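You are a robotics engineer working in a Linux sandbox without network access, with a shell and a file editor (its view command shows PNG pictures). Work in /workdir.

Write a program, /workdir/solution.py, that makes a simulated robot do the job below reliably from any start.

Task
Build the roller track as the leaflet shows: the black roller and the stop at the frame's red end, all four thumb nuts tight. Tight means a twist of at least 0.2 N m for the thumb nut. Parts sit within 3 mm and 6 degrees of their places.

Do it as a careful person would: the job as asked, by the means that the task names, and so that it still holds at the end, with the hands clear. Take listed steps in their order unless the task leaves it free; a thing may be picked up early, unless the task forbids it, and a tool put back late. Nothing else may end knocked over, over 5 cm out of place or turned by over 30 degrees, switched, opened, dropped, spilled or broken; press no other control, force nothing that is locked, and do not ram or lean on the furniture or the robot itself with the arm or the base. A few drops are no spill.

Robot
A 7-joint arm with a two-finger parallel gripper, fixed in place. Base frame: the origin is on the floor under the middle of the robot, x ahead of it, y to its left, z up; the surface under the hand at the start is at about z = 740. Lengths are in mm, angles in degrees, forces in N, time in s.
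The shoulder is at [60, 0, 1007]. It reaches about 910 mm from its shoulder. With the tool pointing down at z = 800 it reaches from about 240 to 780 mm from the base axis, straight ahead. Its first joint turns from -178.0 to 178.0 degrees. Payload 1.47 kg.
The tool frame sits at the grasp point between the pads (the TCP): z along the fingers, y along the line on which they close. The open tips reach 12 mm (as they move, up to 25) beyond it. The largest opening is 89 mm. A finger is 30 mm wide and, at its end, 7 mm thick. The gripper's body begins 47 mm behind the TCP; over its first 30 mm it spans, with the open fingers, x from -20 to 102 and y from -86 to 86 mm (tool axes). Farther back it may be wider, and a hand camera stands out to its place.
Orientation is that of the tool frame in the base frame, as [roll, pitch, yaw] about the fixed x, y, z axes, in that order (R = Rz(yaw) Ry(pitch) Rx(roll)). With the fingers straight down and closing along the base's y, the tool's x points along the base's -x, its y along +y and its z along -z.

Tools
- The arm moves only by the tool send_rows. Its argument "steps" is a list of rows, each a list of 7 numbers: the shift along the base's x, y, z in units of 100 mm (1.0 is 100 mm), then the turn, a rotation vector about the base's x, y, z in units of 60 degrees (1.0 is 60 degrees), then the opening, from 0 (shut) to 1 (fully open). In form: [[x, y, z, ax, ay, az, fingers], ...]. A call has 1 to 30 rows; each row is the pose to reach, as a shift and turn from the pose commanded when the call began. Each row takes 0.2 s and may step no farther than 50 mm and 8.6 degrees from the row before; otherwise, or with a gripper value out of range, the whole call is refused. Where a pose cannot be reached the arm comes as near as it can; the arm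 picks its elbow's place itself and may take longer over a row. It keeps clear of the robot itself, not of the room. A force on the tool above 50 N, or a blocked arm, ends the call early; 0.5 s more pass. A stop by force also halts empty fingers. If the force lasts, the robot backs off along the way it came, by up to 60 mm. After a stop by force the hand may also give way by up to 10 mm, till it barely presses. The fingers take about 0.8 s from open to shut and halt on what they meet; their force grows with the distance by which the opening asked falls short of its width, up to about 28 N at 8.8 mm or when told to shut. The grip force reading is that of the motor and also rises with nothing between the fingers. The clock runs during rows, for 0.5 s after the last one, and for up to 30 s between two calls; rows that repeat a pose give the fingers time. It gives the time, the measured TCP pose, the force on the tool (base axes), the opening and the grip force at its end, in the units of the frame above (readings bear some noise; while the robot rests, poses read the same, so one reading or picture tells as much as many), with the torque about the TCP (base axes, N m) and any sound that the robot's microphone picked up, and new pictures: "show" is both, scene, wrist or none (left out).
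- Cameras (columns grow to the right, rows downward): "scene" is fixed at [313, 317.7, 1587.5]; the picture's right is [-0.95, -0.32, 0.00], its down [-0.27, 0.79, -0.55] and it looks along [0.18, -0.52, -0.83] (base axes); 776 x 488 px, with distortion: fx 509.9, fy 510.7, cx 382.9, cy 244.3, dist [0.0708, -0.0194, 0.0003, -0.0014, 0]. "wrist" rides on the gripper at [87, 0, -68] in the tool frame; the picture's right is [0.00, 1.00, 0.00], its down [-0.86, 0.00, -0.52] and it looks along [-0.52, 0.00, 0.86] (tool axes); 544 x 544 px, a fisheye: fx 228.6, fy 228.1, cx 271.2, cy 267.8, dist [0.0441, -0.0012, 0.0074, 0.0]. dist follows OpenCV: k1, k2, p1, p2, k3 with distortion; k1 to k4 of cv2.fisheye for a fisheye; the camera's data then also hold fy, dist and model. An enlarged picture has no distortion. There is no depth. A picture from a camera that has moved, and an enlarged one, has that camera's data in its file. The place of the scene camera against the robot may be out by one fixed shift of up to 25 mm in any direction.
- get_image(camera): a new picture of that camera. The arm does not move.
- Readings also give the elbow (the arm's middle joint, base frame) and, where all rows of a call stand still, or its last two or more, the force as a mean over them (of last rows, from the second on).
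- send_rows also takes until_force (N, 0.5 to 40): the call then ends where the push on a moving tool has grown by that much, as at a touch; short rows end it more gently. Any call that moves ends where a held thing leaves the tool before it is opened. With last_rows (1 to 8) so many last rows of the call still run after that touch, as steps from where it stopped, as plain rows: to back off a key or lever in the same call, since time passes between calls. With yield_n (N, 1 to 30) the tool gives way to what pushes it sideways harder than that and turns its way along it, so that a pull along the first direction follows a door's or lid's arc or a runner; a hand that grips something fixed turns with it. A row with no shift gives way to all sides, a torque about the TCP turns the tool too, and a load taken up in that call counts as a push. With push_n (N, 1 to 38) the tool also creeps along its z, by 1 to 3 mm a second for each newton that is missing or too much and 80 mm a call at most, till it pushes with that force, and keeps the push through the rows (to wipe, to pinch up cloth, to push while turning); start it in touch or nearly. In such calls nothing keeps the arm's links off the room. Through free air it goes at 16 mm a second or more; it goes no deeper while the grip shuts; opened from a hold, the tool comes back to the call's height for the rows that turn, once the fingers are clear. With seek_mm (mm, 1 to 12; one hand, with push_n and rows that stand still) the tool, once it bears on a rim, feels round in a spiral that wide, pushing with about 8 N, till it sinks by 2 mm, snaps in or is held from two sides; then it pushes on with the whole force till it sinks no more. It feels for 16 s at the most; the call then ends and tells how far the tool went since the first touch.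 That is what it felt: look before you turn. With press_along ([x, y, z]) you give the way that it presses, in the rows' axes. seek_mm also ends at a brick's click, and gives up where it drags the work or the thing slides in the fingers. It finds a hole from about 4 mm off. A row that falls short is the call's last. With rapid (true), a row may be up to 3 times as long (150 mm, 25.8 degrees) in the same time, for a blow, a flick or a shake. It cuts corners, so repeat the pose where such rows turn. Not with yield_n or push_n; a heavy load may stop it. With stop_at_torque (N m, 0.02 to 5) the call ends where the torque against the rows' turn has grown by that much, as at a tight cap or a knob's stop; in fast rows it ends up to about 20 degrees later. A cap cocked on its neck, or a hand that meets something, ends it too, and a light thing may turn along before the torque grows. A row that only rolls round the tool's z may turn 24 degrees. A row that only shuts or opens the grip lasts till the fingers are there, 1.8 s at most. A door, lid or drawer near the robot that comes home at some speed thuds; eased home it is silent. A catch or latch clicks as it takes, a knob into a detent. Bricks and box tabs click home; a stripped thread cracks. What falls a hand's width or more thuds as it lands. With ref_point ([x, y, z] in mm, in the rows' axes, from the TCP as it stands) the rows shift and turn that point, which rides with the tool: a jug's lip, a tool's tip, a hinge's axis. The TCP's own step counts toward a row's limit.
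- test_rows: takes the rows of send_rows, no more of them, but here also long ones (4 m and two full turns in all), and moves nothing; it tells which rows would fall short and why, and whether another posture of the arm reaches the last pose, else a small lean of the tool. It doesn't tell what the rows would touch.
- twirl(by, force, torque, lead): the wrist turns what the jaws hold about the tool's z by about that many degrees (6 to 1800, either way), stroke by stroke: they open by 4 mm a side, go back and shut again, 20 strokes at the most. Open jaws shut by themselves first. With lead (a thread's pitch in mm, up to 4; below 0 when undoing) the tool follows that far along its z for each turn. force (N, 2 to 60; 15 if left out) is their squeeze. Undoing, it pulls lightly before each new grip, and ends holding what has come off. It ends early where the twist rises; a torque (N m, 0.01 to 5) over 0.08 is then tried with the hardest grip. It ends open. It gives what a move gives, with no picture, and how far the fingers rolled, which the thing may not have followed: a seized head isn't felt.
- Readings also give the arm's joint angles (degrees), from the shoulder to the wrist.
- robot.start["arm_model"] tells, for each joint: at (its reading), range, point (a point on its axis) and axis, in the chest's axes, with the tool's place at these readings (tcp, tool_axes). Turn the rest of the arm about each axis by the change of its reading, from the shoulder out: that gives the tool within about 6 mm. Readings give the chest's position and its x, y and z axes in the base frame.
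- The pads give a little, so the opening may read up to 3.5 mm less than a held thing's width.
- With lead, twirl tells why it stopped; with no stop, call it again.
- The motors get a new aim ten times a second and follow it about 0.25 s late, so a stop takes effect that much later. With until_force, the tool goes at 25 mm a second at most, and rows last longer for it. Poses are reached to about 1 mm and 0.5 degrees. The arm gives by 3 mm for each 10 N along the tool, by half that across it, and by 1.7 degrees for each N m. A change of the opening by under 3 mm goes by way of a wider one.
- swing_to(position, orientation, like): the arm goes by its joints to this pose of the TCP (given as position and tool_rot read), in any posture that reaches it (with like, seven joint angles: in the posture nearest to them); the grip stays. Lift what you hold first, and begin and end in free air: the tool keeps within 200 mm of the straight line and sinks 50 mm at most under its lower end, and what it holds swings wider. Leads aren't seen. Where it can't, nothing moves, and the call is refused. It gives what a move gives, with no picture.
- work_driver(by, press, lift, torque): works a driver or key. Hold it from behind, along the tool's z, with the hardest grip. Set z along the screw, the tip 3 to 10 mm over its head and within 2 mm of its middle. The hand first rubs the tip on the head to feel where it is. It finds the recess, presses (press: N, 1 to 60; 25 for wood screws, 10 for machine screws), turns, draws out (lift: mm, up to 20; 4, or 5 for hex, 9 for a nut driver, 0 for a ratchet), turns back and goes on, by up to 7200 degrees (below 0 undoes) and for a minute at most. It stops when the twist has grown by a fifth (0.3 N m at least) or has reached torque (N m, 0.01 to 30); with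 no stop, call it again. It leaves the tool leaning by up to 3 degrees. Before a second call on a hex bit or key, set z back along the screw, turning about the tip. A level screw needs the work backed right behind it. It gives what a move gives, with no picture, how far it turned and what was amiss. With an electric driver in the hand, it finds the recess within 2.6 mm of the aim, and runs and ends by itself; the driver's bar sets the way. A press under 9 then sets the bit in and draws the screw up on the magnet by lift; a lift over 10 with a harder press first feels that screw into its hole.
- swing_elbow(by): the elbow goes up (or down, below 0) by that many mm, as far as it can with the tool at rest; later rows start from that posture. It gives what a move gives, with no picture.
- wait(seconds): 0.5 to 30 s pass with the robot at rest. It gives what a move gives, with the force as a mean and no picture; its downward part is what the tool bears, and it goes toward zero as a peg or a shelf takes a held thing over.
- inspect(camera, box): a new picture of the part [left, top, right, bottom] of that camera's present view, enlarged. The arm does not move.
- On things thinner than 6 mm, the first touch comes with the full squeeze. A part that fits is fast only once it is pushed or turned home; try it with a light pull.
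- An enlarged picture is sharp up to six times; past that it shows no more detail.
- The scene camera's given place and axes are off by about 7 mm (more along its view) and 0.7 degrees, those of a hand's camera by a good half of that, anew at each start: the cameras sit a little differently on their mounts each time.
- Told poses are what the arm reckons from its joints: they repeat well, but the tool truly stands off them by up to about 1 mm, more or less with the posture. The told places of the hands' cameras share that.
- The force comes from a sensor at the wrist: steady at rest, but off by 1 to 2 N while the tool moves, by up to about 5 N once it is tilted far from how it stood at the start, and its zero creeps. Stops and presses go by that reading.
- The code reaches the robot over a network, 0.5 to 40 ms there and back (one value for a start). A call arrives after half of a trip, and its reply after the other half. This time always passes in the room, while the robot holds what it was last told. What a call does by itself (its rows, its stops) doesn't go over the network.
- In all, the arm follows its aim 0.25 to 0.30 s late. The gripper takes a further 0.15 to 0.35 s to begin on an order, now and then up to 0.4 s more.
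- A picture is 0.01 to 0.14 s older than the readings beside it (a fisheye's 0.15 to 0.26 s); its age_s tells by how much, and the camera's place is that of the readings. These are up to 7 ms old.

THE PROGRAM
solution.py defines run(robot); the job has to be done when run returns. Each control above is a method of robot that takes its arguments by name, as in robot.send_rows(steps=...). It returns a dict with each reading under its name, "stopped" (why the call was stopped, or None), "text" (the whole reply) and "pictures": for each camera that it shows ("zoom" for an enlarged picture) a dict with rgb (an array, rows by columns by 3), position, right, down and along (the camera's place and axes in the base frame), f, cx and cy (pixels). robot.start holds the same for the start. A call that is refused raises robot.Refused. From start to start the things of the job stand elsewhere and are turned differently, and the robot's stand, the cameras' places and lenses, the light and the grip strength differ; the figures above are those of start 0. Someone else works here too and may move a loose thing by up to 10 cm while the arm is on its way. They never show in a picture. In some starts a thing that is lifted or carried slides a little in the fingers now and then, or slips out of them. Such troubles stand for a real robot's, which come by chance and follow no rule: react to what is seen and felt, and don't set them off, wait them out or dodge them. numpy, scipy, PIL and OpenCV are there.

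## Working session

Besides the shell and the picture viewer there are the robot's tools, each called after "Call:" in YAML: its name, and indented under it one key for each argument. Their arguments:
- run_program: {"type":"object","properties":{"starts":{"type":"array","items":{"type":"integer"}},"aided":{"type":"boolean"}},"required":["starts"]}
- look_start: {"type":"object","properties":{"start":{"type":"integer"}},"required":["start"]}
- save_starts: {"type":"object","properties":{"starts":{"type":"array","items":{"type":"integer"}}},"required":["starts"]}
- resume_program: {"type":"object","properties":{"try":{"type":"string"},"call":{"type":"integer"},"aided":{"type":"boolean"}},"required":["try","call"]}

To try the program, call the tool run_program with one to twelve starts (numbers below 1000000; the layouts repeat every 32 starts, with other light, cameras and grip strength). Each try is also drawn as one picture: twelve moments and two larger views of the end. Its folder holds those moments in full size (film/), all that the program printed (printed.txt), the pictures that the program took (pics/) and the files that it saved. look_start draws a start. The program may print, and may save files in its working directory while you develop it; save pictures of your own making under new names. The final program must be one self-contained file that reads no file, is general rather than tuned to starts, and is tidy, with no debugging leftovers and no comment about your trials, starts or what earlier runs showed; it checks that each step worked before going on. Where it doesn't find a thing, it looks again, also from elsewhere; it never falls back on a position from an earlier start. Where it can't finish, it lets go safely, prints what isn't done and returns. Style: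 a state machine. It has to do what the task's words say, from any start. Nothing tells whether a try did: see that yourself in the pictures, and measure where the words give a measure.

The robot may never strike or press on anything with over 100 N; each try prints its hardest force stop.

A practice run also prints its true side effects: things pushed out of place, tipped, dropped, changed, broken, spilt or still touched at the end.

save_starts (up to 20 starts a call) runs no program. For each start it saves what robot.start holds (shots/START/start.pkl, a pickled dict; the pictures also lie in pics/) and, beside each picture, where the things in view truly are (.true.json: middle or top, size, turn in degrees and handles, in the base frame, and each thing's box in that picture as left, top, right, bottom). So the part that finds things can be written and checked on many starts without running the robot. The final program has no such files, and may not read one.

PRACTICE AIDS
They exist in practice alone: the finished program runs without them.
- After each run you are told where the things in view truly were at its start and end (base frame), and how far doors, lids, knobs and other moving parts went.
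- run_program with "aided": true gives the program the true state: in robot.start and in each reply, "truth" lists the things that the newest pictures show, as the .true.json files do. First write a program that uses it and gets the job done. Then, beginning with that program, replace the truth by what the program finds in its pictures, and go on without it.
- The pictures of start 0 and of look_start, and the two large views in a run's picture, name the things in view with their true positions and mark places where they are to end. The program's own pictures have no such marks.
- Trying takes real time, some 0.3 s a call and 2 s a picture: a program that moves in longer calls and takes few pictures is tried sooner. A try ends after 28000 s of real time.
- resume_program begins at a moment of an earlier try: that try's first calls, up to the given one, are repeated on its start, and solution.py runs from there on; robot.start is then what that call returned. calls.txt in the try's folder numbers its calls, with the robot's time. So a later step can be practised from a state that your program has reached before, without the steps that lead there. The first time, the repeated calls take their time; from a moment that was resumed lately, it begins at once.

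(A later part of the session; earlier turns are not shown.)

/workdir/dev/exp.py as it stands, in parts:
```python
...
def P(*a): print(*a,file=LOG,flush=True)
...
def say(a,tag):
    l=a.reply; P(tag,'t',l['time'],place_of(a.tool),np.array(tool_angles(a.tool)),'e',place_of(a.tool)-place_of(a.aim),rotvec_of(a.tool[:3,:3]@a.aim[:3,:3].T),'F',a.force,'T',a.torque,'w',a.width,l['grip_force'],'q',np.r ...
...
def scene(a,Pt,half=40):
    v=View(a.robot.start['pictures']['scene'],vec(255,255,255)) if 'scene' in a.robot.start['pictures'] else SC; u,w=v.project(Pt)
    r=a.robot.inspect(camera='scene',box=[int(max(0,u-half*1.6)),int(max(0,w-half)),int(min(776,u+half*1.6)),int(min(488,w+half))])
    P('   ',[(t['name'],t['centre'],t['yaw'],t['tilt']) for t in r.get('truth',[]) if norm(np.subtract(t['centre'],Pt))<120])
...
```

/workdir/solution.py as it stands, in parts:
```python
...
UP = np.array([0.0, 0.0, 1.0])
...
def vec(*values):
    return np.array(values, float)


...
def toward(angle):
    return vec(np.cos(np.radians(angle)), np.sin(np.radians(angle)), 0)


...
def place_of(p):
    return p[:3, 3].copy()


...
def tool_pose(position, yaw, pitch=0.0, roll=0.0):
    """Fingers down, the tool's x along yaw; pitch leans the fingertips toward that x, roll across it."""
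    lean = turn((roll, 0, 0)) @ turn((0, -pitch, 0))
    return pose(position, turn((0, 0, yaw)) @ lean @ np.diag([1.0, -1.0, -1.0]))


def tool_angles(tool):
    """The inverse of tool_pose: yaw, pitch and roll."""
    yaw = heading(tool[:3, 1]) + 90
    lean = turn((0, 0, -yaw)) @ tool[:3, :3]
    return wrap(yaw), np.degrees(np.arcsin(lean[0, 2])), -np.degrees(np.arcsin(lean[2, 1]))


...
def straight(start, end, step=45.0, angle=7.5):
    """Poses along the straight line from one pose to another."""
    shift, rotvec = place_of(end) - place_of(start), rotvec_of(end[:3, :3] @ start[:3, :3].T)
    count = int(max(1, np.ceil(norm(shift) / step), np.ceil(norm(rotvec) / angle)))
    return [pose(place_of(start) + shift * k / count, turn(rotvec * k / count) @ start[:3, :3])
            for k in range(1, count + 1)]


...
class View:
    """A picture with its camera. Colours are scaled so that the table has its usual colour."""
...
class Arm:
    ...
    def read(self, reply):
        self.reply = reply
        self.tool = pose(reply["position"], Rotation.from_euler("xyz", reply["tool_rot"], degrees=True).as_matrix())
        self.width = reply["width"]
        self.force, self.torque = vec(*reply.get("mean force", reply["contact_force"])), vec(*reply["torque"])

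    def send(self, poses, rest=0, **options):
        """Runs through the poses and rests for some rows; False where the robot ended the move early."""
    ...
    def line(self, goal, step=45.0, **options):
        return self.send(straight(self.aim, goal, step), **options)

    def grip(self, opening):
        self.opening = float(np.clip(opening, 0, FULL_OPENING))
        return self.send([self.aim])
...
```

```bash
cd /workdir; grep -n -E " 23[0-9]\.[0-9] s" runs/010_start7/calls.txt; cat > /tmp/e1.py <<'E'
def run(robot):
    a=Arm(robot); a.opening=0; say(a,'start')
    global SC
    SC=View(robot.get_image(camera='scene')['pictures']['scene'],vec(255,255,255))
    stud=vec(395.7,-262.6,0)
    a.grip(36); scene(a,stud+UP*815,20)
    def at(yaw,tip,x=0): return tool_pose(stud+UP*(tip+24.8)+toward(yaw)*x,yaw)
    # closing along the rail (frame yaw 78): tool yaw -12; the lip lies toward the tool's +x
    for tip,x,y0 in ((814,0,0),(812,0,0),(800,-6,0),(800,-6,-5)):
        a.line(at(tool_angles(a.aim)[0],818)); a.line(at(y0,818,x)); a.line(at(y0,tip,x),step=4,until_force=5); a.grip(0); say(a,'grip %s'%tip)
        for k in range(1,10):
            a.send([at(y0-3*k,tip,x)],rest=2); say(a,' more')
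            r=place_of(a.tool)-stud; P('      about the stud',a.torque[2]+np.cross(r,a.force)[2]/1000)
            if abs(a.torque[2])>0.45: break
        a.grip(36); scene(a,stud+UP*815,20)
    a.line(at(tool_angles(a.aim)[0],818)); a.line(at(0,813))
    r=robot.twirl(by=60,force=60,torque=0.45); P(r['text']); a.read(r); scene(a,stud+UP*815,20)
E
cat src/*.py dev/exp.py /tmp/e1.py > solution.py
```

```text
210:210 231.1 s send_rows
211:211 231.8 s send_rows
212:212 234.5 s send_rows
213:213 235.7 s send_rows
214:214 236.8 s send_rows
215:215 237.9 s send_rows
216:216 239.1 s send_rows
```

Call:
resume_program:
  try: "010_start7"
  call: 212
  aided: true

```text
start 7: the program ran to its end; ended at 313 s after 67 calls; force stops 0; side effects: none; picture: runs/011_start7/film.png
truly, at the start (base frame, mm): track frame middle [513.0, -172.0, 773.0], turned 78.0 degrees; steel roller middle [301.0, 202.0, 763.0], turned -14.0 degrees; steel roller middle [352.0, 189.0, 763.0], turned -14.0 degrees; steel roller middle [455.0, 165.0, 763.0], turned -14.0 degrees; steel roller middle [507.0, 152.0, 763.0], turned -14.0 degrees; steel roller middle [558.0, 140.0, 763.0], turned -14.0 degrees; steel roller middle [610.0, 127.0, 763.0], turned -14.0 degrees; brake roller middle [404.0, 177.0, 763.0], turned -14.0 degrees; end stop middle [490.0, -591.0, 774.0], turned -86.0 degrees; guide rail middle [434.0, -429.0, 750.0], turned 0.0 degrees; guide rail middle [477.0, -488.0, 750.0], turned -1.0 degrees; thumb nut middle [292.0, -49.0, 755.0], turned 43.0 degrees; thumb nut middle [289.0, -115.0, 755.0], turned 87.0 degrees; thumb nut middle [317.0, -166.0, 755.0], turned -31.0 degrees; thumb nut middle [329.0, -232.0, 755.0], turned -20.0 degrees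; stop holder middle [490.0, -591.0, 753.0], turned -86.0 degrees
truly, at the end (base frame, mm): track frame middle [513.0, -172.0, 773.0], turned 78.0 degrees; steel roller middle [301.0, 202.0, 763.0], turned -14.0 degrees; steel roller middle [352.0, 190.0, 763.0], turned -14.0 degrees; steel roller middle [479.0, -325.0, 781.0], turned -102.0 degrees; steel roller middle [507.0, 152.0, 763.0], turned -14.0 degrees; steel roller middle [558.0, 140.0, 763.0], turned -14.0 degrees; steel roller middle [610.0, 127.0, 763.0], turned -14.0 degrees; brake roller middle [535.0, -67.0, 781.0], turned -102.0 degrees; end stop middle [544.0, -24.0, 797.0], turned -102.0 degrees; guide rail middle [422.0, -157.0, 800.0], turned 78.0 degrees; guide rail middle [477.0, -488.0, 750.0], turned -1.0 degrees; thumb nut middle [396.0, -263.0, 809.0], turned 9.0 degrees; thumb nut middle [289.0, -115.0, 755.0], turned 87.0 degrees; thumb nut middle [317.0, -166.0, 755.0], turned -31.0 degrees; thumb nut middle [329.0, -232.0, 755.0], turned -20.0 degrees; stop holder middle [489.0, -591.0, 753.0], turned -86.0 degrees
```

```bash
cd /workdir; sed "s/('steel roller[^)]*), //; s/('guide rail[^)]*), //; s/ q \[.*\]//" runs/011_start7/log.txt | cut -c1-200
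```

```text
start t 234.5 [ 396.  -262.   839.1] [-128.1   -0.4    0.1] e [0. 0. 0.] [0. 0. 0.] F [0.2 0.5 0.8] T [ 0.02 -0.04  0.04] w 26.2 28.0 stopped in row 9: the torque grew by the amount asked; the command
    [('thumb nut', [396.0, -263.0, 809.0], 38.0, 0), ('thumb nut', [329.0, -232.0, 755.0], -20.0, 0)]
grip 814 t 242.5 [ 396.2 -262.7  838.4] [0.3 0.1 0.2] e [ 0.5 -0.1 -0.4] [ 0.2 -0.1  0.3] F [0.07 0.02 0.53] T [0.04 0.01 0.02] w 26.9 27.8 
 more t 243.7 [ 396.3 -262.8  838.4] [-2.6  0.1  0.2] e [ 0.6 -0.2 -0.4] [ 0.19 -0.11  0.4 ] F [0.47 0.04 0.3 ] T [0.02 0.05 0.03] w 26.9 27.8 
      about the stud 0.030117999999999995
 more t 244.8 [ 396.3 -262.8  838.4] [-5.8  0.1  0.2] e [ 0.6 -0.2 -0.4] [ 0.19 -0.12  0.2 ] F [ 0.4  -0.2   0.54] T [-0.13  0.    0.08] w 26.2 27.4 
      about the stud 0.07995999999999999
 more t 245.9 [ 396.4 -262.8  838.4] [-8.6  0.1  0.2] e [ 0.7 -0.2 -0.4] [ 0.18 -0.13  0.4 ] F [ 0.43 -0.21  0.25] T [0.03 0.03 0.07] w 26.2 27.8 
      about the stud 0.069939
 more t 247.1 [ 396.4 -262.8  838.4] [-11.6   0.1   0.2] e [ 0.7 -0.2 -0.4] [ 0.18 -0.14  0.4 ] F [-0.08 -0.34  0.38] T [ 0.01 -0.04  0.06] w 26.2 28.0 
      about the stud 0.059746
 more t 248.2 [ 396.4 -262.8  838.4] [-14.4   0.1   0.1] e [ 0.7 -0.2 -0.4] [ 0.07 -0.12  0.6 ] F [ 0.43 -0.37  0.12] T [-0.04 -0.01  0.09] w 26.2 27.3 
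      about the stud 0.08982699999999999
 more t 249.4 [ 396.5 -262.9  838.4] [-17.6   0.2   0.1] e [ 0.8 -0.3 -0.4] [ 0.03 -0.22  0.4 ] F [ 0.47 -0.4   0.35] T [ 0.09 -0.01  0.1 ] w 26.2 27.9 
      about the stud 0.09982099999999998
 more t 250.5 [ 396.6 -263.   838.4] [-20.4   0.2   0.1] e [ 0.9 -0.4 -0.4] [ 0.02 -0.22  0.6 ] F [ 0.3  -0.5   0.32] T [ 0.   -0.02  0.12] w 26.2 28.2 
      about the stud 0.11966999999999997
 more t 251.7 [ 396.5 -262.9  838.4] [-23.4   0.2   0.1] e [ 0.8 -0.3 -0.4] [ 0.01 -0.22  0.6 ] F [-0.04 -0.07  0.61] T [ 0.05 -0.09  0.12] w 26.2 27.6 
      about the stud 0.119932
 more t 252.8 [ 396.5 -263.   838.4] [-26.2   0.2   0.1] e [ 0.8 -0.4 -0.4] [-0.   -0.22  0.8 ] F [ 0.26 -0.51  0.26] T [-0.16  0.13  0.18] w 26.2 27.8 
      about the stud 0.179696
    [('thumb nut', [396.0, -263.0, 809.0], 21.0, 0), ('thumb nut', [329.0, -232.0, 755.0], -20.0, 0)]
grip 812 t 258.5 [ 396.2 -262.3  837. ] [0.2 0.2 0.2] e [0.5 0.3 0.2] [ 0.2 -0.2  0.2] F [-0.1   0.39  0.32] T [-0.02 -0.01  0.02] w 26.9 28.3 
 more t 259.7 [ 396.2 -262.3  837. ] [-2.4  0.2  0.2] e [0.5 0.3 0.2] [ 0.19 -0.21  0.6 ] F [ 0.29 -0.12  0.29] T [ 0.11 -0.07  0.17] w 26.9 27.8 
      about the stud 0.169853
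 more t 260.8 [ 396.3 -262.3  837. ] [-5.2  0.2  0.1] e [0.6 0.3 0.2] [ 0.08 -0.21  0.8 ] F [ 0.14 -0.39  0.46] T [0.02 0.06 0.23] w 26.9 27.9 
      about the stud 0.229724
 more t 262.0 [ 396.3 -262.4  837. ] [-8.5  0.3  0.1] e [0.6 0.2 0.2] [ 0.05 -0.31  0.5 ] F [2.19 0.35 0.21] T [ 0.01 -0.06  0.15] w 27.2 27.8 
      about the stud 0.1497719999999999
 more t 263.1 [ 396.4 -262.3  837. ] [-11.6   0.   -0.1] e [0.7 0.3 0.2] [-0.1   0.02  0.4 ] F [-0.08  0.02  0.37] T [-0.13  0.03  0.2 ] w 27.2 27.8 
      about the stud 0.20003800000000002
 more t 264.3 [ 396.4 -262.4  837. ] [-14.5  -0.    0. ] e [0.7 0.2 0.2] [ 0.  -0.   0.5] F [0.4  0.1  0.22] T [-0.09  0.03  0.18] w 27.2 28.1 
      about the stud 0.17998999999999998
 more t 265.4 [ 396.4 -262.4  837. ] [-17.4   0.   -0. ] e [0.7 0.2 0.2] [-0.   0.   0.6] F [ 0.13 -0.13  0.15] T [ 0.   -0.08  0.06] w 27.2 28.0 
      about the stud 0.05988299999999999
 more t 266.6 [ 396.4 -262.5  837. ] [-20.6   0.   -0. ] e [0.7 0.1 0.2] [-0.   0.   0.4] F [ 0.59 -0.35  0.32] T [-0.14  0.04  0.06] w 26.9 27.6 
      about the stud 0.059695999999999985
 more t 267.7 [ 396.4 -262.5  837. ] [-23.7   0.   -0. ] e [0.7 0.1 0.2] [-0.   0.   0.3] F [ 0.59 -0.36  0.27] T [-0.06  0.03  0.  ] w 26.2 28.0 
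      about the stud -0.00031100000000000935
 more t 268.8 [ 396.4 -262.6  837. ] [-26.3   0.    0. ] e [0.7 0.  0.2] [ 0.  -0.   0.7] F [ 0.19 -0.6   0.34] T [0.02 0.02 0.16] w 26.2 27.6 
      about the stud 0.15958
    [('thumb nut', [396.0, -263.0, 809.0], 17.0, 0), ('thumb nut', [329.0, -232.0, 755.0], -20.0, 0)]
grip 800 t 275.2 [ 390.2 -262.6  825. ] [ 0.1  0.1 -0. ] e [0.5 0.  0.2] [ 0.  -0.1  0.1] F [ 0.25 -0.25  0.22] T [-0.12  0.06  0.05] w 26.2 27.9 
 more t 276.3 [ 390.3 -262.4  825. ] [-2.2  0.2  0. ] e [ 0.59 -0.11  0.2 ] [-0.01 -0.2   0.8 ] F [ 0.08 -0.32  0.33] T [ 0.07 -0.03  0.23] w 26.2 27.6 
      about the stud 0.231712
 more t 277.5 [ 390.3 -262.1  825. ] [-5.4  0.2  0. ] e [ 0.57 -0.13  0.2 ] [-0.02 -0.2   0.6 ] F [0.29 0.12 0.2 ] T [ 0.19 -0.06  0.22] w 26.2 27.8 
      about the stud 0.219207
 more t 278.6 [ 390.4 -261.9  825. ] [-8.2  0.2  0.1] e [ 0.63 -0.24  0.2 ] [ 0.07 -0.21  0.8 ] F [-0.03  0.51  0.06] T [-0.12 -0.07  0.28] w 26.2 27.8 
      about the stud 0.277318
 more t 279.8 [ 390.4 -261.6  824.9] [-11.2   0.2   0.1] e [ 0.57 -0.25  0.1 ] [ 0.06 -0.22  0.8 ] F [0.44 0.82 0.16] T [0.01 0.09 0.23] w 26.9 27.4 
      about the stud 0.225214
 more t 280.9 [ 390.5 -261.3  824.9] [-14.3   0.2   0.1] e [ 0.6  -0.25  0.1 ] [ 0.05 -0.22  0.7 ] F [0.21 0.59 0.03] T [-0.02  0.    0.21] w 26.9 27.8 
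      about the stud 0.206659
 more t 282.0 [ 390.5 -261.2  825. ] [-17.6   0.2   0.1] e [ 0.51 -0.45  0.2 ] [ 0.03 -0.22  0.4 ] F [0.17 0.85 0.34] T [-0.04  0.08  0.18] w 26.9 28.2 
      about the stud 0.175342
 more t 283.2 [ 390.7 -260.9  825. ] [-20.4   0.3   0.1] e [ 0.6  -0.45  0.2 ] [-0.01 -0.32  0.6 ] F [0.59 0.68 0.16] T [ 0.01 -0.04  0.13] w 26.9 28.0 
      about the stud 0.125597
 more t 284.3 [ 390.8 -260.3  824.9] [-23.6   0.3   0.1] e [ 0.58 -0.14  0.1 ] [-0.03 -0.31  0.4 ] F [0.22 0.8  0.29] T [-0.02  0.03  0.15] w 26.9 27.7 
      about the stud 0.145574
 more t 285.5 [ 390.9 -260.1  824.9] [-26.5   0.3   0.1] e [ 0.55 -0.22  0.1 ] [-0.05 -0.31  0.5 ] F [0.77 0.7  0.34] T [-0.01 -0.04  0.07] w 26.9 27.9 
      about the stud 0.064715
    [('thumb nut', [396.0, -263.0, 809.0], 11.0, 0), ('thumb nut', [329.0, -232.0, 755.0], -20.0, 0)]
grip 800 t 291.2 [ 389.8 -262.   824.3] [-4.8  0.2  0.1] e [ 0.08  0.08 -0.5 ] [ 0.08 -0.21  0.2 ] F [ 0.12 -0.02  0.3 ] T [-0.15 -0.05  0.  ] w 25.9 27.9 
 more t 292.4 [ 390.  -261.7  824.3] [-7.3  0.2  0.1] e [ 0.24  0.06 -0.5 ] [ 0.07 -0.21  0.7 ] F [ 0.69 -0.04  0.15] T [0.19 0.   0.24] w 26.2 28.6 
      about the stud 0.23960699999999996
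 more t 293.5 [ 389.9 -261.7  824.4] [-10.2   0.2   0.1] e [ 0.09 -0.24 -0.4 ] [ 0.06 -0.21  0.8 ] F [-0.42  0.53  0.6 ] T [0.06 0.01 0.27] w 26.2 28.0 
      about the stud 0.26730400000000004
 more t 294.6 [ 390.  -261.4  824.4] [-13.2   0.2   0.1] e [ 0.12 -0.25 -0.4 ] [ 0.05 -0.22  0.8 ] F [0.12 0.69 0.16] T [ 0.02 -0.07  0.21] w 26.9 28.2 
      about the stud 0.205923
 more t 295.8 [ 390.2 -261.1  824.3] [-16.5   0.2   0.1] e [ 0.24 -0.25 -0.5 ] [ 0.04 -0.22  0.5 ] F [0.4  0.82 0.23] T [-0.01 -0.03  0.19] w 26.9 27.6 
      about the stud 0.18489
 more t 296.9 [ 390.3 -260.9  824.3] [-19.2   0.2   0.1] e [ 0.24 -0.35 -0.5 ] [ 0.03 -0.22  0.8 ] F [0.24 0.57 0.24] T [ 0.13 -0.05  0.14] w 26.9 27.6 
      about the stud 0.13651400000000002
 more t 298.1 [ 390.4 -260.6  824.3] [-22.4   0.3   0.1] e [ 0.22 -0.34 -0.5 ] [-0.02 -0.32  0.6 ] F [0.3  0.83 0.08] T [0.04 0.01 0.22] w 26.9 27.6 
      about the stud 0.215001
 more t 299.2 [ 390.5 -259.9  824.4] [-25.6   0.3   0.1] e [ 0.19  0.07 -0.4 ] [-0.04 -0.31  0.4 ] F [0.28 0.82 0.09] T [-0.09  0.03  0.16] w 26.9 28.3 
      about the stud 0.15498
 more t 300.4 [ 390.7 -259.6  824.4] [-28.6   0.3   0.1] e [ 0.25  0.09 -0.4 ] [-0.06 -0.31  0.4 ] F [ 0.38  0.78 -0.04] T [0.04 0.01 0.08] w 26.9 27.7 
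      about the stud 0.07496
 more t 301.5 [ 390.9 -259.4  824.4] [-31.6   0.3   0.1] e [ 0.29  0.02 -0.4 ] [-0.07 -0.31  0.4 ] F [0.66 0.82 0.3 ] T [-0.06 -0.03  0.08] w 26.2 27.9 
      about the stud 0.07395199999999996
    [('thumb nut', [396.0, -263.0, 809.0], 9.0, 0), ('thumb nut', [329.0, -232.0, 755.0], -20.0, 0)]
time: 312.9
position: [395.6, -263.2, 837.5]
tool_rot: [-180.0, -0.1, -59.8]
contact_force: [0.0, -0.3, 0.0]
mean force: [1.27, 0.78, -0.37]
torque: [0.04, 0.0, 0.0]
width: 40.6
grip_force: 0.1
joint angles: [59.2, -51.8, -89.9, 131.5, -59.5, 65.9, 63.9]
elbow: [-13.1, -225.0, 1187.9]
chest position: [-0.1, -0.0, 1007.0]
chest axes: [[1.0, 0.0, 0.0], [0.0, 1.0, 0.0], [0.0, 0.0, 1.0]]
fingers rolled: 60.0
strokes: 1
    [('thumb nut', [396.0, -263.0, 809.0], 9.0, 0), ('thumb nut', [329.0, -232.0, 755.0], -20.0, 0)]
```

```bash
cd /workdir; tail -3 runs/011_start7/calls.txt; cat > /tmp/e1.py <<'E'
def run(robot):
    a=Arm(robot); a.opening=36; say(a,'start')
    global SC
    SC=View(robot.get_image(camera='scene')['pictures']['scene'],vec(255,255,255))
    stud=vec(395.6,-262.6,0)
    def at(yaw,tip,x=0,y=0): return tool_pose(stud+UP*(tip+24.8)+toward(yaw)*x+toward(yaw+90)*y,yaw)
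    def back(y): a.grip(36); scene(a,stud+UP*815,20); a.line(at(tool_angles(a.aim)[0],815)); a.send(straight(a.aim,at(y,815),angle=20),rapid=True)
    def show(tag): P(tag,'yaw %.1f'%tool_angles(a.tool)[0],'z',a.tool[2,3],'F',a.force,'Tz',a.torque[2],'w',a.width,(a.reply['stopped'] or '')[:50])
    back(60)
    for rate in (8,24):
        a.line(at(60,813)); a.grip(0)
        a.send([at(60-k*rate,813) for k in range(1,int(144/rate)+1)],rapid=True); show('fast %d'%rate); back(60)
    # what the torque stop sees while moving
    for lim in (0.25,0.3,0.35,0.4):
        a.line(at(60,813)); a.grip(0)
        a.send([at(60-k*6,813) for k in range(1,16)],stop_at_torque=lim); show('stop at %.2f'%lim); back(60)
    # sideways push
    for x,y in ((0,2),(2,0)):
        a.line(at(60,813)); a.grip(0); a.line(at(60,813,x,y))
        for k in range(1,9): a.send([at(60-k*4,813,x,y)]); show('side %d %d'%(x,y))
        back(60)
    # fingertips on top
    a.line(at(60,828)); a.grip(15); a.line(at(60,820),step=1,until_force=5); show('touch'); z=a.tool[2,3]-24.8
    for d in (7,12):
        a.line(at(tool_angles(a.aim)[0],z-d),step=2); y0=tool_angles(a.aim)[0]; show('pressed')
        for k in range(1,7): a.send([at(y0-k*5,z-d)]); show('top %d'%d)
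        scene(a,stud+UP*815,20)
    a.line(at(0,840)); scene(a,stud+UP*815,20)
E
cat src/*.py dev/exp.py /tmp/e1.py > solution.py
```

```text
277 304.9 s send_rows
278 312.9 s twirl
279 312.9 s inspect
```

Call:
resume_program:
  try: "011_start7"
  call: 278
  aided: true

```text
start 7: the program crashed; ended at 405 s after 95 calls; force stops 4, the hardest at 57 N; side effects: track nut is still touched; picture: runs/012_start7/film.png
truly, at the start (base frame, mm): track frame middle [513.0, -172.0, 773.0], turned 78.0 degrees; steel roller middle [301.0, 202.0, 763.0], turned -14.0 degrees; steel roller middle [352.0, 189.0, 763.0], turned -14.0 degrees; steel roller middle [455.0, 165.0, 763.0], turned -14.0 degrees; steel roller middle [507.0, 152.0, 763.0], turned -14.0 degrees; steel roller middle [558.0, 140.0, 763.0], turned -14.0 degrees; steel roller middle [610.0, 127.0, 763.0], turned -14.0 degrees; brake roller middle [404.0, 177.0, 763.0], turned -14.0 degrees; end stop middle [490.0, -591.0, 774.0], turned -86.0 degrees; guide rail middle [434.0, -429.0, 750.0], turned 0.0 degrees; guide rail middle [477.0, -488.0, 750.0], turned -1.0 degrees; thumb nut middle [292.0, -49.0, 755.0], turned 43.0 degrees; thumb nut middle [289.0, -115.0, 755.0], turned 87.0 degrees; thumb nut middle [317.0, -166.0, 755.0], turned -31.0 degrees; thumb nut middle [329.0, -232.0, 755.0], turned -20.0 degrees; stop holder middle [490.0, -591.0, 753.0], turned -86.0 degrees
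truly, at the end (base frame, mm): track frame middle [513.0, -172.0, 773.0], turned 78.0 degrees; steel roller middle [301.0, 202.0, 763.0], turned -14.0 degrees; steel roller middle [352.0, 190.0, 763.0], turned -14.0 degrees; steel roller middle [479.0, -325.0, 781.0], turned -102.0 degrees; steel roller middle [507.0, 152.0, 763.0], turned -14.0 degrees; steel roller middle [558.0, 140.0, 763.0], turned -14.0 degrees; steel roller middle [610.0, 127.0, 763.0], turned -14.0 degrees; brake roller middle [535.0, -67.0, 781.0], turned -102.0 degrees; end stop middle [544.0, -24.0, 797.0], turned -102.0 degrees; guide rail middle [422.0, -157.0, 800.0], turned 78.0 degrees; guide rail middle [477.0, -488.0, 750.0], turned -1.0 degrees; thumb nut middle [395.0, -263.0, 809.0], turned 4.0 degrees; thumb nut middle [289.0, -115.0, 755.0], turned 87.0 degrees; thumb nut middle [317.0, -166.0, 755.0], turned -31.0 degrees; thumb nut middle [329.0, -232.0, 755.0], turned -20.0 degrees; stop holder middle [489.0, -591.0, 753.0], turned -86.0 degrees
Traceback (most recent call last):
  File "solution.py", line 593, in run
    for k in range(1,7): a.send([at(y0-k*5,z-d)]); show('top %d'%d)
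                         ~~~~~~^^^^^^^^^^^^^^^^^^
  File "solution.py", line 530, in send
    self.read(self.robot.send_rows(steps=np.array(rows).tolist(), **options))
              ~~~~~~~~~~~~~~~~~~~~^^^^^^^^^^^^^^^^^^^^^^^^^^^^^^^^^^^^^^^^^^
Refused: row 1 steps farther than a row can; nothing moved
```

```bash
cd /workdir; sed "s/('steel roller[^)]*), //; s/('guide rail[^)]*), //; s/ q \[.*\]//" runs/012_start7/log.txt | cut -c1-160
```

```text
start t 312.9 [ 395.5 -263.1  837.5] [-59.8   0.1   0. ] e [0. 0. 0.] [0. 0. 0.] F [ 1.27  0.78 -0.37] T [0.04 0.   0.  ] w 40.6 0.2 
    [('thumb nut', [396.0, -263.0, 809.0], 9.0, 0), ('thumb nut', [329.0, -232.0, 755.0], -20.0, 0)]
fast 8 yaw -83.9 z 837.8 F [1.  0.8 0.3] Tz 0.15 w 27.2 
    [('thumb nut', [396.0, -263.0, 809.0], 8.0, 0), ('thumb nut', [329.0, -232.0, 755.0], -20.0, 0)]
fast 24 yaw -83.6 z 837.5 F [ 1.  -0.9  0.2] Tz 0.17 w 27.2 
    [('thumb nut', [395.0, -263.0, 809.0], 6.0, 0), ('thumb nut', [329.0, -232.0, 755.0], -20.0, 0)]
stop at 0.25 yaw 50.4 z 838.0 F [0.3 0.1 0.3] Tz -0.16 w 26.2 stopped in row 3: the torque grew by the amount as
    [('thumb nut', [395.0, -263.0, 809.0], 6.0, 0), ('thumb nut', [329.0, -232.0, 755.0], -20.0, 0)]
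stop at 0.30 yaw 48.9 z 838.0 F [-0.3  0.1  0.1] Tz -0.04 w 26.2 stopped in row 4: the torque grew by the amount as
    [('thumb nut', [395.0, -263.0, 809.0], 6.0, 0), ('thumb nut', [329.0, -232.0, 755.0], -20.0, 0)]
stop at 0.35 yaw 48.3 z 837.8 F [ 0.  -0.4 -0.2] Tz -0.06 w 26.2 stopped in row 4: the torque grew by the amount as
    [('thumb nut', [395.0, -263.0, 809.0], 6.0, 0), ('thumb nut', [329.0, -232.0, 755.0], -20.0, 0)]
stop at 0.40 yaw -29.7 z 838.1 F [ 1.  -2.9  0.3] Tz 0.14 w 27.2 
    [('thumb nut', [395.0, -263.0, 809.0], 5.0, 0), ('thumb nut', [329.0, -232.0, 755.0], -20.0, 0)]
side 0 2 yaw 56.7 z 837.9 F [ 6.  -0.8  0.4] Tz 0.1 w 26.9 
side 0 2 yaw 52.4 z 838.0 F [ 6.2 -1.8  0.3] Tz 0.15 w 26.2 
side 0 2 yaw 48.6 z 838.0 F [ 6.1 -2.   0.1] Tz 0.31 w 26.2 
side 0 2 yaw 44.8 z 838.1 F [ 5.4 -2.2  0.1] Tz 0.36 w 26.9 
side 0 2 yaw 40.7 z 838.2 F [ 5.1 -3.4  0. ] Tz 0.23 w 26.9 
side 0 2 yaw 36.8 z 838.0 F [ 5.5 -3.4  0. ] Tz 0.23 w 27.2 
side 0 2 yaw 32.5 z 838.1 F [ 3.9 -3.5  0.2] Tz 0.08 w 27.2 
side 0 2 yaw 28.2 z 838.2 F [ 4.6 -4.   0.3] Tz 0.15 w 26.9 
    [('thumb nut', [395.0, -263.0, 809.0], 5.0, 0), ('thumb nut', [329.0, -232.0, 755.0], -20.0, 0)]
side 2 0 yaw 56.3 z 837.8 F [-2.1 -1.6  0.8] Tz 0.08 w 26.9 
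side 2 0 yaw 52.5 z 838.1 F [-1.6  0.3  0.8] Tz 0.06 w 26.2 
side 2 0 yaw 48.9 z 838.1 F [1.  0.3 0.1] Tz 0.25 w 26.2 
side 2 0 yaw 44.6 z 838.1 F [1.7 0.3 0.2] Tz 0.27 w 26.9 
side 2 0 yaw 40.9 z 838.1 F [0.7 0.  0.3] Tz 0.28 w 26.9 
side 2 0 yaw 36.7 z 838.0 F [ 0.7 -0.1  0.2] Tz 0.24 w 27.2 
side 2 0 yaw 32.6 z 838.0 F [ 1.3 -0.9  0.4] Tz 0.18 w 27.2 
side 2 0 yaw 28.4 z 838.0 F [ 1.5 -0.2  0.2] Tz 0.13 w 26.9 
    [('thumb nut', [395.0, -263.0, 809.0], 4.0, 0), ('thumb nut', [329.0, -232.0, 755.0], -20.0, 0)]
touch yaw 60.0 z 849.1 F [0.  0.2 0.7] Tz 0.01 w 15.4 stopped in row 8: the force on the tool changed by
pressed yaw 60.1 z 849.1 F [-3.3  3.8 14.3] Tz 0.08 w 15.7 
top 7 yaw 55.4 z 848.9 F [-3.7  1.6 27.4] Tz 0.1 w 15.7 
top 7 yaw 50.5 z 849.0 F [-9.3 -0.6 41.8] Tz 0.3 w 16.3 
top 7 yaw 47.1 z 849.1 F [-1.2  1.3  4.3] Tz 0.02 w 14.7 stopped in row 1: the force on the tool passed its
top 7 yaw 40.1 z 849.2 F [-4.4 -1.1 18.3] Tz 0.16 w 15.4 
top 7 yaw 35.1 z 849.0 F [-9.2 -3.6 30.9] Tz 0.18 w 15.7 
top 7 yaw 30.1 z 848.7 F [-13.8  -5.   43.2] Tz 0.26 w 16.6 
    [('thumb nut', [395.0, -263.0, 809.0], 4.0, 0), ('thumb nut', [329.0, -232.0, 755.0], -20.0, 0)]
pressed yaw 30.1 z 849.2 F [-3.   1.2  6.8] Tz 0.02 w 14.4 stopped in row 3: the force on the tool passed its
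top 12 yaw 25.3 z 848.8 F [-8.1  1.1 30.4] Tz 0.1 w 13.4 
top 12 yaw 20.6 z 849.0 F [-2.2 -1.2  5.7] Tz 0.05 w 15.4 stopped in row 1: the force on the tool passed its
top 12 yaw 15.2 z 848.7 F [-5.1 -2.3 28.3] Tz 0.15 w 16.0 
top 12 yaw 10.1 z 848.3 F [-6.6 -4.9 48.6] Tz 0.14 w 16.6 
top 12 yaw 9.5 z 849.1 F [0.4 0.1 0.9] Tz 0.01 w 14.4 stopped in row 1: the force on the tool passed its
```

```bash
cd /workdir; ls; ls src dev runs; wc -l src/*.py dev/*.py; cat src/a_geometry.py src/b_shapes.py
```

```text
dev
pics
runs
shots
solution.py
src
start0
v
dev:
exp.py
layouts.py
lib0.py
lib1.py
lib2.py
mont.py
rect.py
t1.py
t2.py
truth.py
use.py

runs:
002_start1
004_start1
005_start1
006_start7
007_start11
007_start13
007_start20
007_start23
008_start15
008_start7
009_start10
009_start11
009_start3
009_start4
010_start7
011_start7
012_start7

src:
a_geometry.py
b_shapes.py
c_vision.py
e_arm.py
  161 src/a_geometry.py
  115 src/b_shapes.py
  222 src/c_vision.py
   45 src/e_arm.py
   24 dev/exp.py
   10 dev/layouts.py
   48 dev/lib0.py
   88 dev/lib1.py
   89 dev/lib2.py
   19 dev/mont.py
   17 dev/rect.py
   10 dev/t1.py
   17 dev/t2.py
    8 dev/truth.py
   43 dev/use.py
  916 total
import cv2
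import numpy as np
from scipy.spatial.transform import Rotation

# --------------------------------------------------------------------------------------
# Geometry. A pose is a 4 x 4 matrix in the base frame; lengths in mm, angles in degrees.
# --------------------------------------------------------------------------------------
TABLE_Z = 740.0
SHOULDER = np.array([60.0, 0.0, 1007.0])
UP = np.array([0.0, 0.0, 1.0])
WRIST_LENGTH, WRIST_OFFSET = 246.8, 76.0
FULL_STRETCH, WRIST_RANGE = 645.0, 165.0


def vec(*values):
    return np.array(values, float)


def norm(v):
    return float(np.linalg.norm(v))


def unit(v):
    return v / (np.linalg.norm(v, axis=-1, keepdims=True) + 1e-12)


def wrap(angle):
    return (angle + 180.0) % 360.0 - 180.0


def heading(v):
    return float(np.degrees(np.arctan2(v[1], v[0])))


def toward(angle):
    return vec(np.cos(np.radians(angle)), np.sin(np.radians(angle)), 0)


def azimuth(point):
    return heading(point - SHOULDER)


def radius(point):
    return norm((point - SHOULDER)[:2])


def turn(rotvec):
    return cv2.Rodrigues(np.radians(np.asarray(rotvec, float)))[0]


def rotvec_of(rot):
    return np.degrees(Rotation.from_matrix(rot).as_rotvec())


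def pose(position=(0, 0, 0), rot=None):
    out = np.eye(4)
    out[:3, 3] = position
    if rot is not None:
        out[:3, :3] = rot
    return out


def flat_pose(x, y, z, yaw):
    return pose((x, y, z), turn((0, 0, yaw)))


def screw(six):
    return pose(six[:3], turn(six[3:]))


def inverse(p):
    return pose(-p[:3, :3].T @ p[:3, 3], p[:3, :3].T)


def apply(p, points):
    return np.asarray(points, float) @ p[:3, :3].T + p[:3, 3]


def shifted(p, shift):
    return pose(p[:3, 3] + shift, p[:3, :3])


def place_of(p):
    return p[:3, 3].copy()


def yaw_of(p):
    return heading(p[:3, 0])


def gap(a, b):
    """Distance and angle between two poses."""
    return norm(a[:3, 3] - b[:3, 3]), norm(rotvec_of(a[:3, :3] @ b[:3, :3].T))


def tool_pose(position, yaw, pitch=0.0, roll=0.0):
    """Fingers down, the tool's x along yaw; pitch leans the fingertips toward that x, roll across it."""
    lean = turn((roll, 0, 0)) @ turn((0, -pitch, 0))
    return pose(position, turn((0, 0, yaw)) @ lean @ np.diag([1.0, -1.0, -1.0]))


def tool_angles(tool):
    """The inverse of tool_pose: yaw, pitch and roll."""
    yaw = heading(tool[:3, 1]) + 90
    lean = turn((0, 0, -yaw)) @ tool[:3, :3]
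    return wrap(yaw), np.degrees(np.arcsin(lean[0, 2])), -np.degrees(np.arcsin(lean[2, 1]))


def stretch(tool):
    """How far from the shoulder the arm has to reach for a tool pose."""
    wrist = place_of(tool) - WRIST_LENGTH * tool[:3, 2] - SHOULDER
    along = wrist @ tool[:3, 2]
    return float(np.hypot(along, np.sqrt(max(wrist @ wrist - along ** 2, 0)) - WRIST_OFFSET))


def wrist_turn(tool):
    """The last joint's angle, near enough: zero with the camera pointing away from the robot."""
    return wrap(azimuth(place_of(tool) - WRIST_LENGTH * tool[:3, 2]) - tool_angles(tool)[0])


def reachable(tool, margin=0.0):
    return stretch(tool) <= FULL_STRETCH - margin and abs(wrist_turn(tool)) <= WRIST_RANGE - margin


def drawn_in(tool):
    """The nearest pose toward the robot that the arm reaches."""
    while stretch(tool) > FULL_STRETCH - 1:
        tool = shifted(tool, -2 * toward(azimuth(place_of(tool))))
    return tool


def retreat(tool, distance):
    return shifted(tool, -distance * tool[:3, 2])


def straight(start, end, step=45.0, angle=7.5):
    """Poses along the straight line from one pose to another."""
    shift, rotvec = place_of(end) - place_of(start), rotvec_of(end[:3, :3] @ start[:3, :3].T)
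    count = int(max(1, np.ceil(norm(shift) / step), np.ceil(norm(rotvec) / angle)))
    return [pose(place_of(start) + shift * k / count, turn(rotvec * k / count) @ start[:3, :3])
            for k in range(1, count + 1)]


def curved(start, end):
    """Poses along a curve round the robot that keeps within the arm's reach and the wrist's range."""
    def polar(tool):
        point, (yaw, pitch, roll) = place_of(tool), tool_angles(tool)
        return vec(azimuth(point), radius(point), point[2], wrap(yaw - azimuth(point)), pitch, roll)

    def between(share):
        around, out, z, yaw, pitch, roll = first + share * (last - first)
        return drawn_in(tool_pose(SHOULDER * (1, 1, 0) + out * toward(around) + z * UP, around + yaw, pitch, roll))

    first, last = polar(start), polar(end)
    for count in range(1, 200):
        poses = [start] + [between(k / count) for k in range(1, count)] + [end]
        if all(gap(a, b)[0] < 47 and gap(a, b)[1] < 7.8 for a, b in zip(poses, poses[1:])):
            break
    return poses[1:]




# --------------------------------------------------------------------------------------
# Shapes of the parts, as boxes and cylinders with a colour each.
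# --------------------------------------------------------------------------------------
NOTHING, HAND, BLUE, RED, YELLOW, WOOD, STEEL, BLACK, BRASS = range(9)


class Shape:
    """Casts rays at a part and lists points on the edges that a camera may see."""

    def __init__(self):
        self.boxes, self.cylinders = [], []
        self.lines = []

    def box(self, low, high, colour, step=None, fillet=0.0):
        low, high = np.minimum(low, high).astype(float), np.maximum(low, high).astype(float)
        self.boxes.append((low, high, colour))
        for along in range(3 if step else 0):
            first, second = (along + 1) % 3, (along + 2) % 3
            margin = min(1.0 + fillet, (high - low)[along] / 2)
            count = max(1, int(((high - low)[along] - 2 * margin) / step) + 1)
            for a, b in ((1, 1), (1, -1), (-1, 1), (-1, -1)):
                points = np.zeros((count, 3))
                points[:, along] = np.linspace(low[along] + margin, high[along] - margin, count + 2)[1:-1]
                points[:, first] = high[first] if a > 0 else low[first]
                points[:, second] = high[second] if b > 0 else low[second]
                corner = a * np.eye(3)[first] + b * np.eye(3)[second]
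                self.lines.append((points, np.eye(3)[along], corner, fillet, colour))

    def cylinder(self, centre, along, size, ends, colour, step=None, rims=(True, True)):
        self.cylinders.append((vec(*centre), along, size / 2, sorted(ends), colour, step, rims))

    def cast(self, eye, rays):
        """Depth and colour of the first surface along each unit ray."""
        depth, colour = np.full(len(rays), np.inf), np.full(len(rays), NOTHING)
        rays = np.where(np.abs(rays) < 1e-9, 1e-9, rays)

        def enter(near, far, own):
            hit = (near < far) & (near > 0) & (near < depth)
            depth[hit], colour[hit] = near[hit], own

        for low, high, own in self.boxes:
            a, b = (low - eye) / rays, (high - eye) / rays
            enter(np.minimum(a, b).max(1), np.maximum(a, b).min(1), own)
        for centre, along, size, ends, own, _, _ in self.cylinders:
            across = [i for i in range(3) if i != along]
            start, flat = (eye - centre)[across], rays[:, across]
            a, b = (flat ** 2).sum(1), flat @ start
            root = np.sqrt(np.maximum(b * b - a * (start @ start - size ** 2), 0))
            caps = np.subtract(ends, (eye - centre)[along]) / rays[:, [along]]
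            enter(np.maximum((-b - root) / a, caps.min(1)), np.minimum((-b + root) / a, caps.max(1)), own)
        return depth, colour

    def edges(self, eye):
        """Rows of point, tangent, direction of the rounded corner, fillet and colour."""
        rows = list(self.lines)
        for centre, along, size, ends, colour, step, rims in self.cylinders:
            if not step:
                continue
            axis, first, second = np.eye(3)[[along, (along + 1) % 3, (along + 2) % 3]]
            angles = np.linspace(0, 2 * np.pi, max(12, int(2 * np.pi * size / step)), endpoint=False)[:, None]
            spokes = np.cos(angles) * first + np.sin(angles) * second
            for end, wanted in zip(ends, rims):
                if wanted:
                    rows.append((centre + end * axis + size * spokes, np.cross(axis, spokes), 0, 0, colour))
            offset = (eye - centre) * (1 - axis)
            if norm(offset) > size + 1:
                share = size / norm(offset)
                steps = np.linspace(*ends, max(1, int((ends[1] - ends[0]) / step)) + 2)[1:-1, None]
                for side in (1, -1):
                    spoke = share * unit(offset) + side * np.sqrt(1 - share ** 2) * np.cross(axis, unit(offset))
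                    rows.append((centre + steps * axis + size * spoke, axis, 0, 0, colour))
        return [np.concatenate([np.broadcast_to(row[k], row[0].shape if k < 3 else len(row[0])) for row in rows])
                for k in range(5)]


# The frame: origin on the table under its middle, x toward the red end.
FRAME_TOP = 50.0
SLOT_X = 44.0 * (np.arange(8) - 3.5)
STUDS = [vec(x, y, FRAME_TOP) for y in (-96, 96) for x in (-110, 110)]


def frame_shape():
    shape = Shape()
    for side in (1, -1):
        shape.box((-172, 81 * side, 10), (172, 111 * side, FRAME_TOP), BLUE, 4, 0.8)
        shape.box((172, 71 * side, 10), (178, 111 * side, FRAME_TOP), RED, 3, 1.5)
        shape.box((-172, 71 * side, 10), (172, 81 * side, FRAME_TOP), STEEL)
        shape.box((119 * side, -71, 0), (143 * side, 71, 18), BLUE, 6, 0.8)
    for stud in STUDS:
        shape.cylinder(stud, 2, 6, (0, 15), STEEL, 2, (False, False))
    return shape


def hand_shape(width):
    """A generous outline of the fingers and the gripper's body, in the tool frame."""
    shape = Shape()
    tip = finger_reach(width)
    for side in (1, -1):
        inner = side * (width / 2 - 0.5)
        shape.box((-16.5, inner, tip - 48), (16.5, inner + side * 9, tip + 1.5), HAND)
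        shape.box((-12, inner, tip - 60), (12, inner + side * 17, tip - 8), HAND)
        shape.box((-16, inner - side * 2, -70), (16, inner + side * 24, tip - 38), HAND)
        shape.box((-16, side * 10, -70), (16, inner + side * 45, tip - 48), HAND)
    shape.box((-20, -80, -120), (24, 80, -45), HAND)
    return shape


def finger_reach(width):
    """How far the fingertips stand beyond the TCP at an opening."""
    return float(np.interp(width, (0, 18, 31, 45, 60, 75, 89), (24.6, 25.1, 24.8, 23.5, 21.2, 17.5, 12.2)))


FRAME = frame_shape()
```

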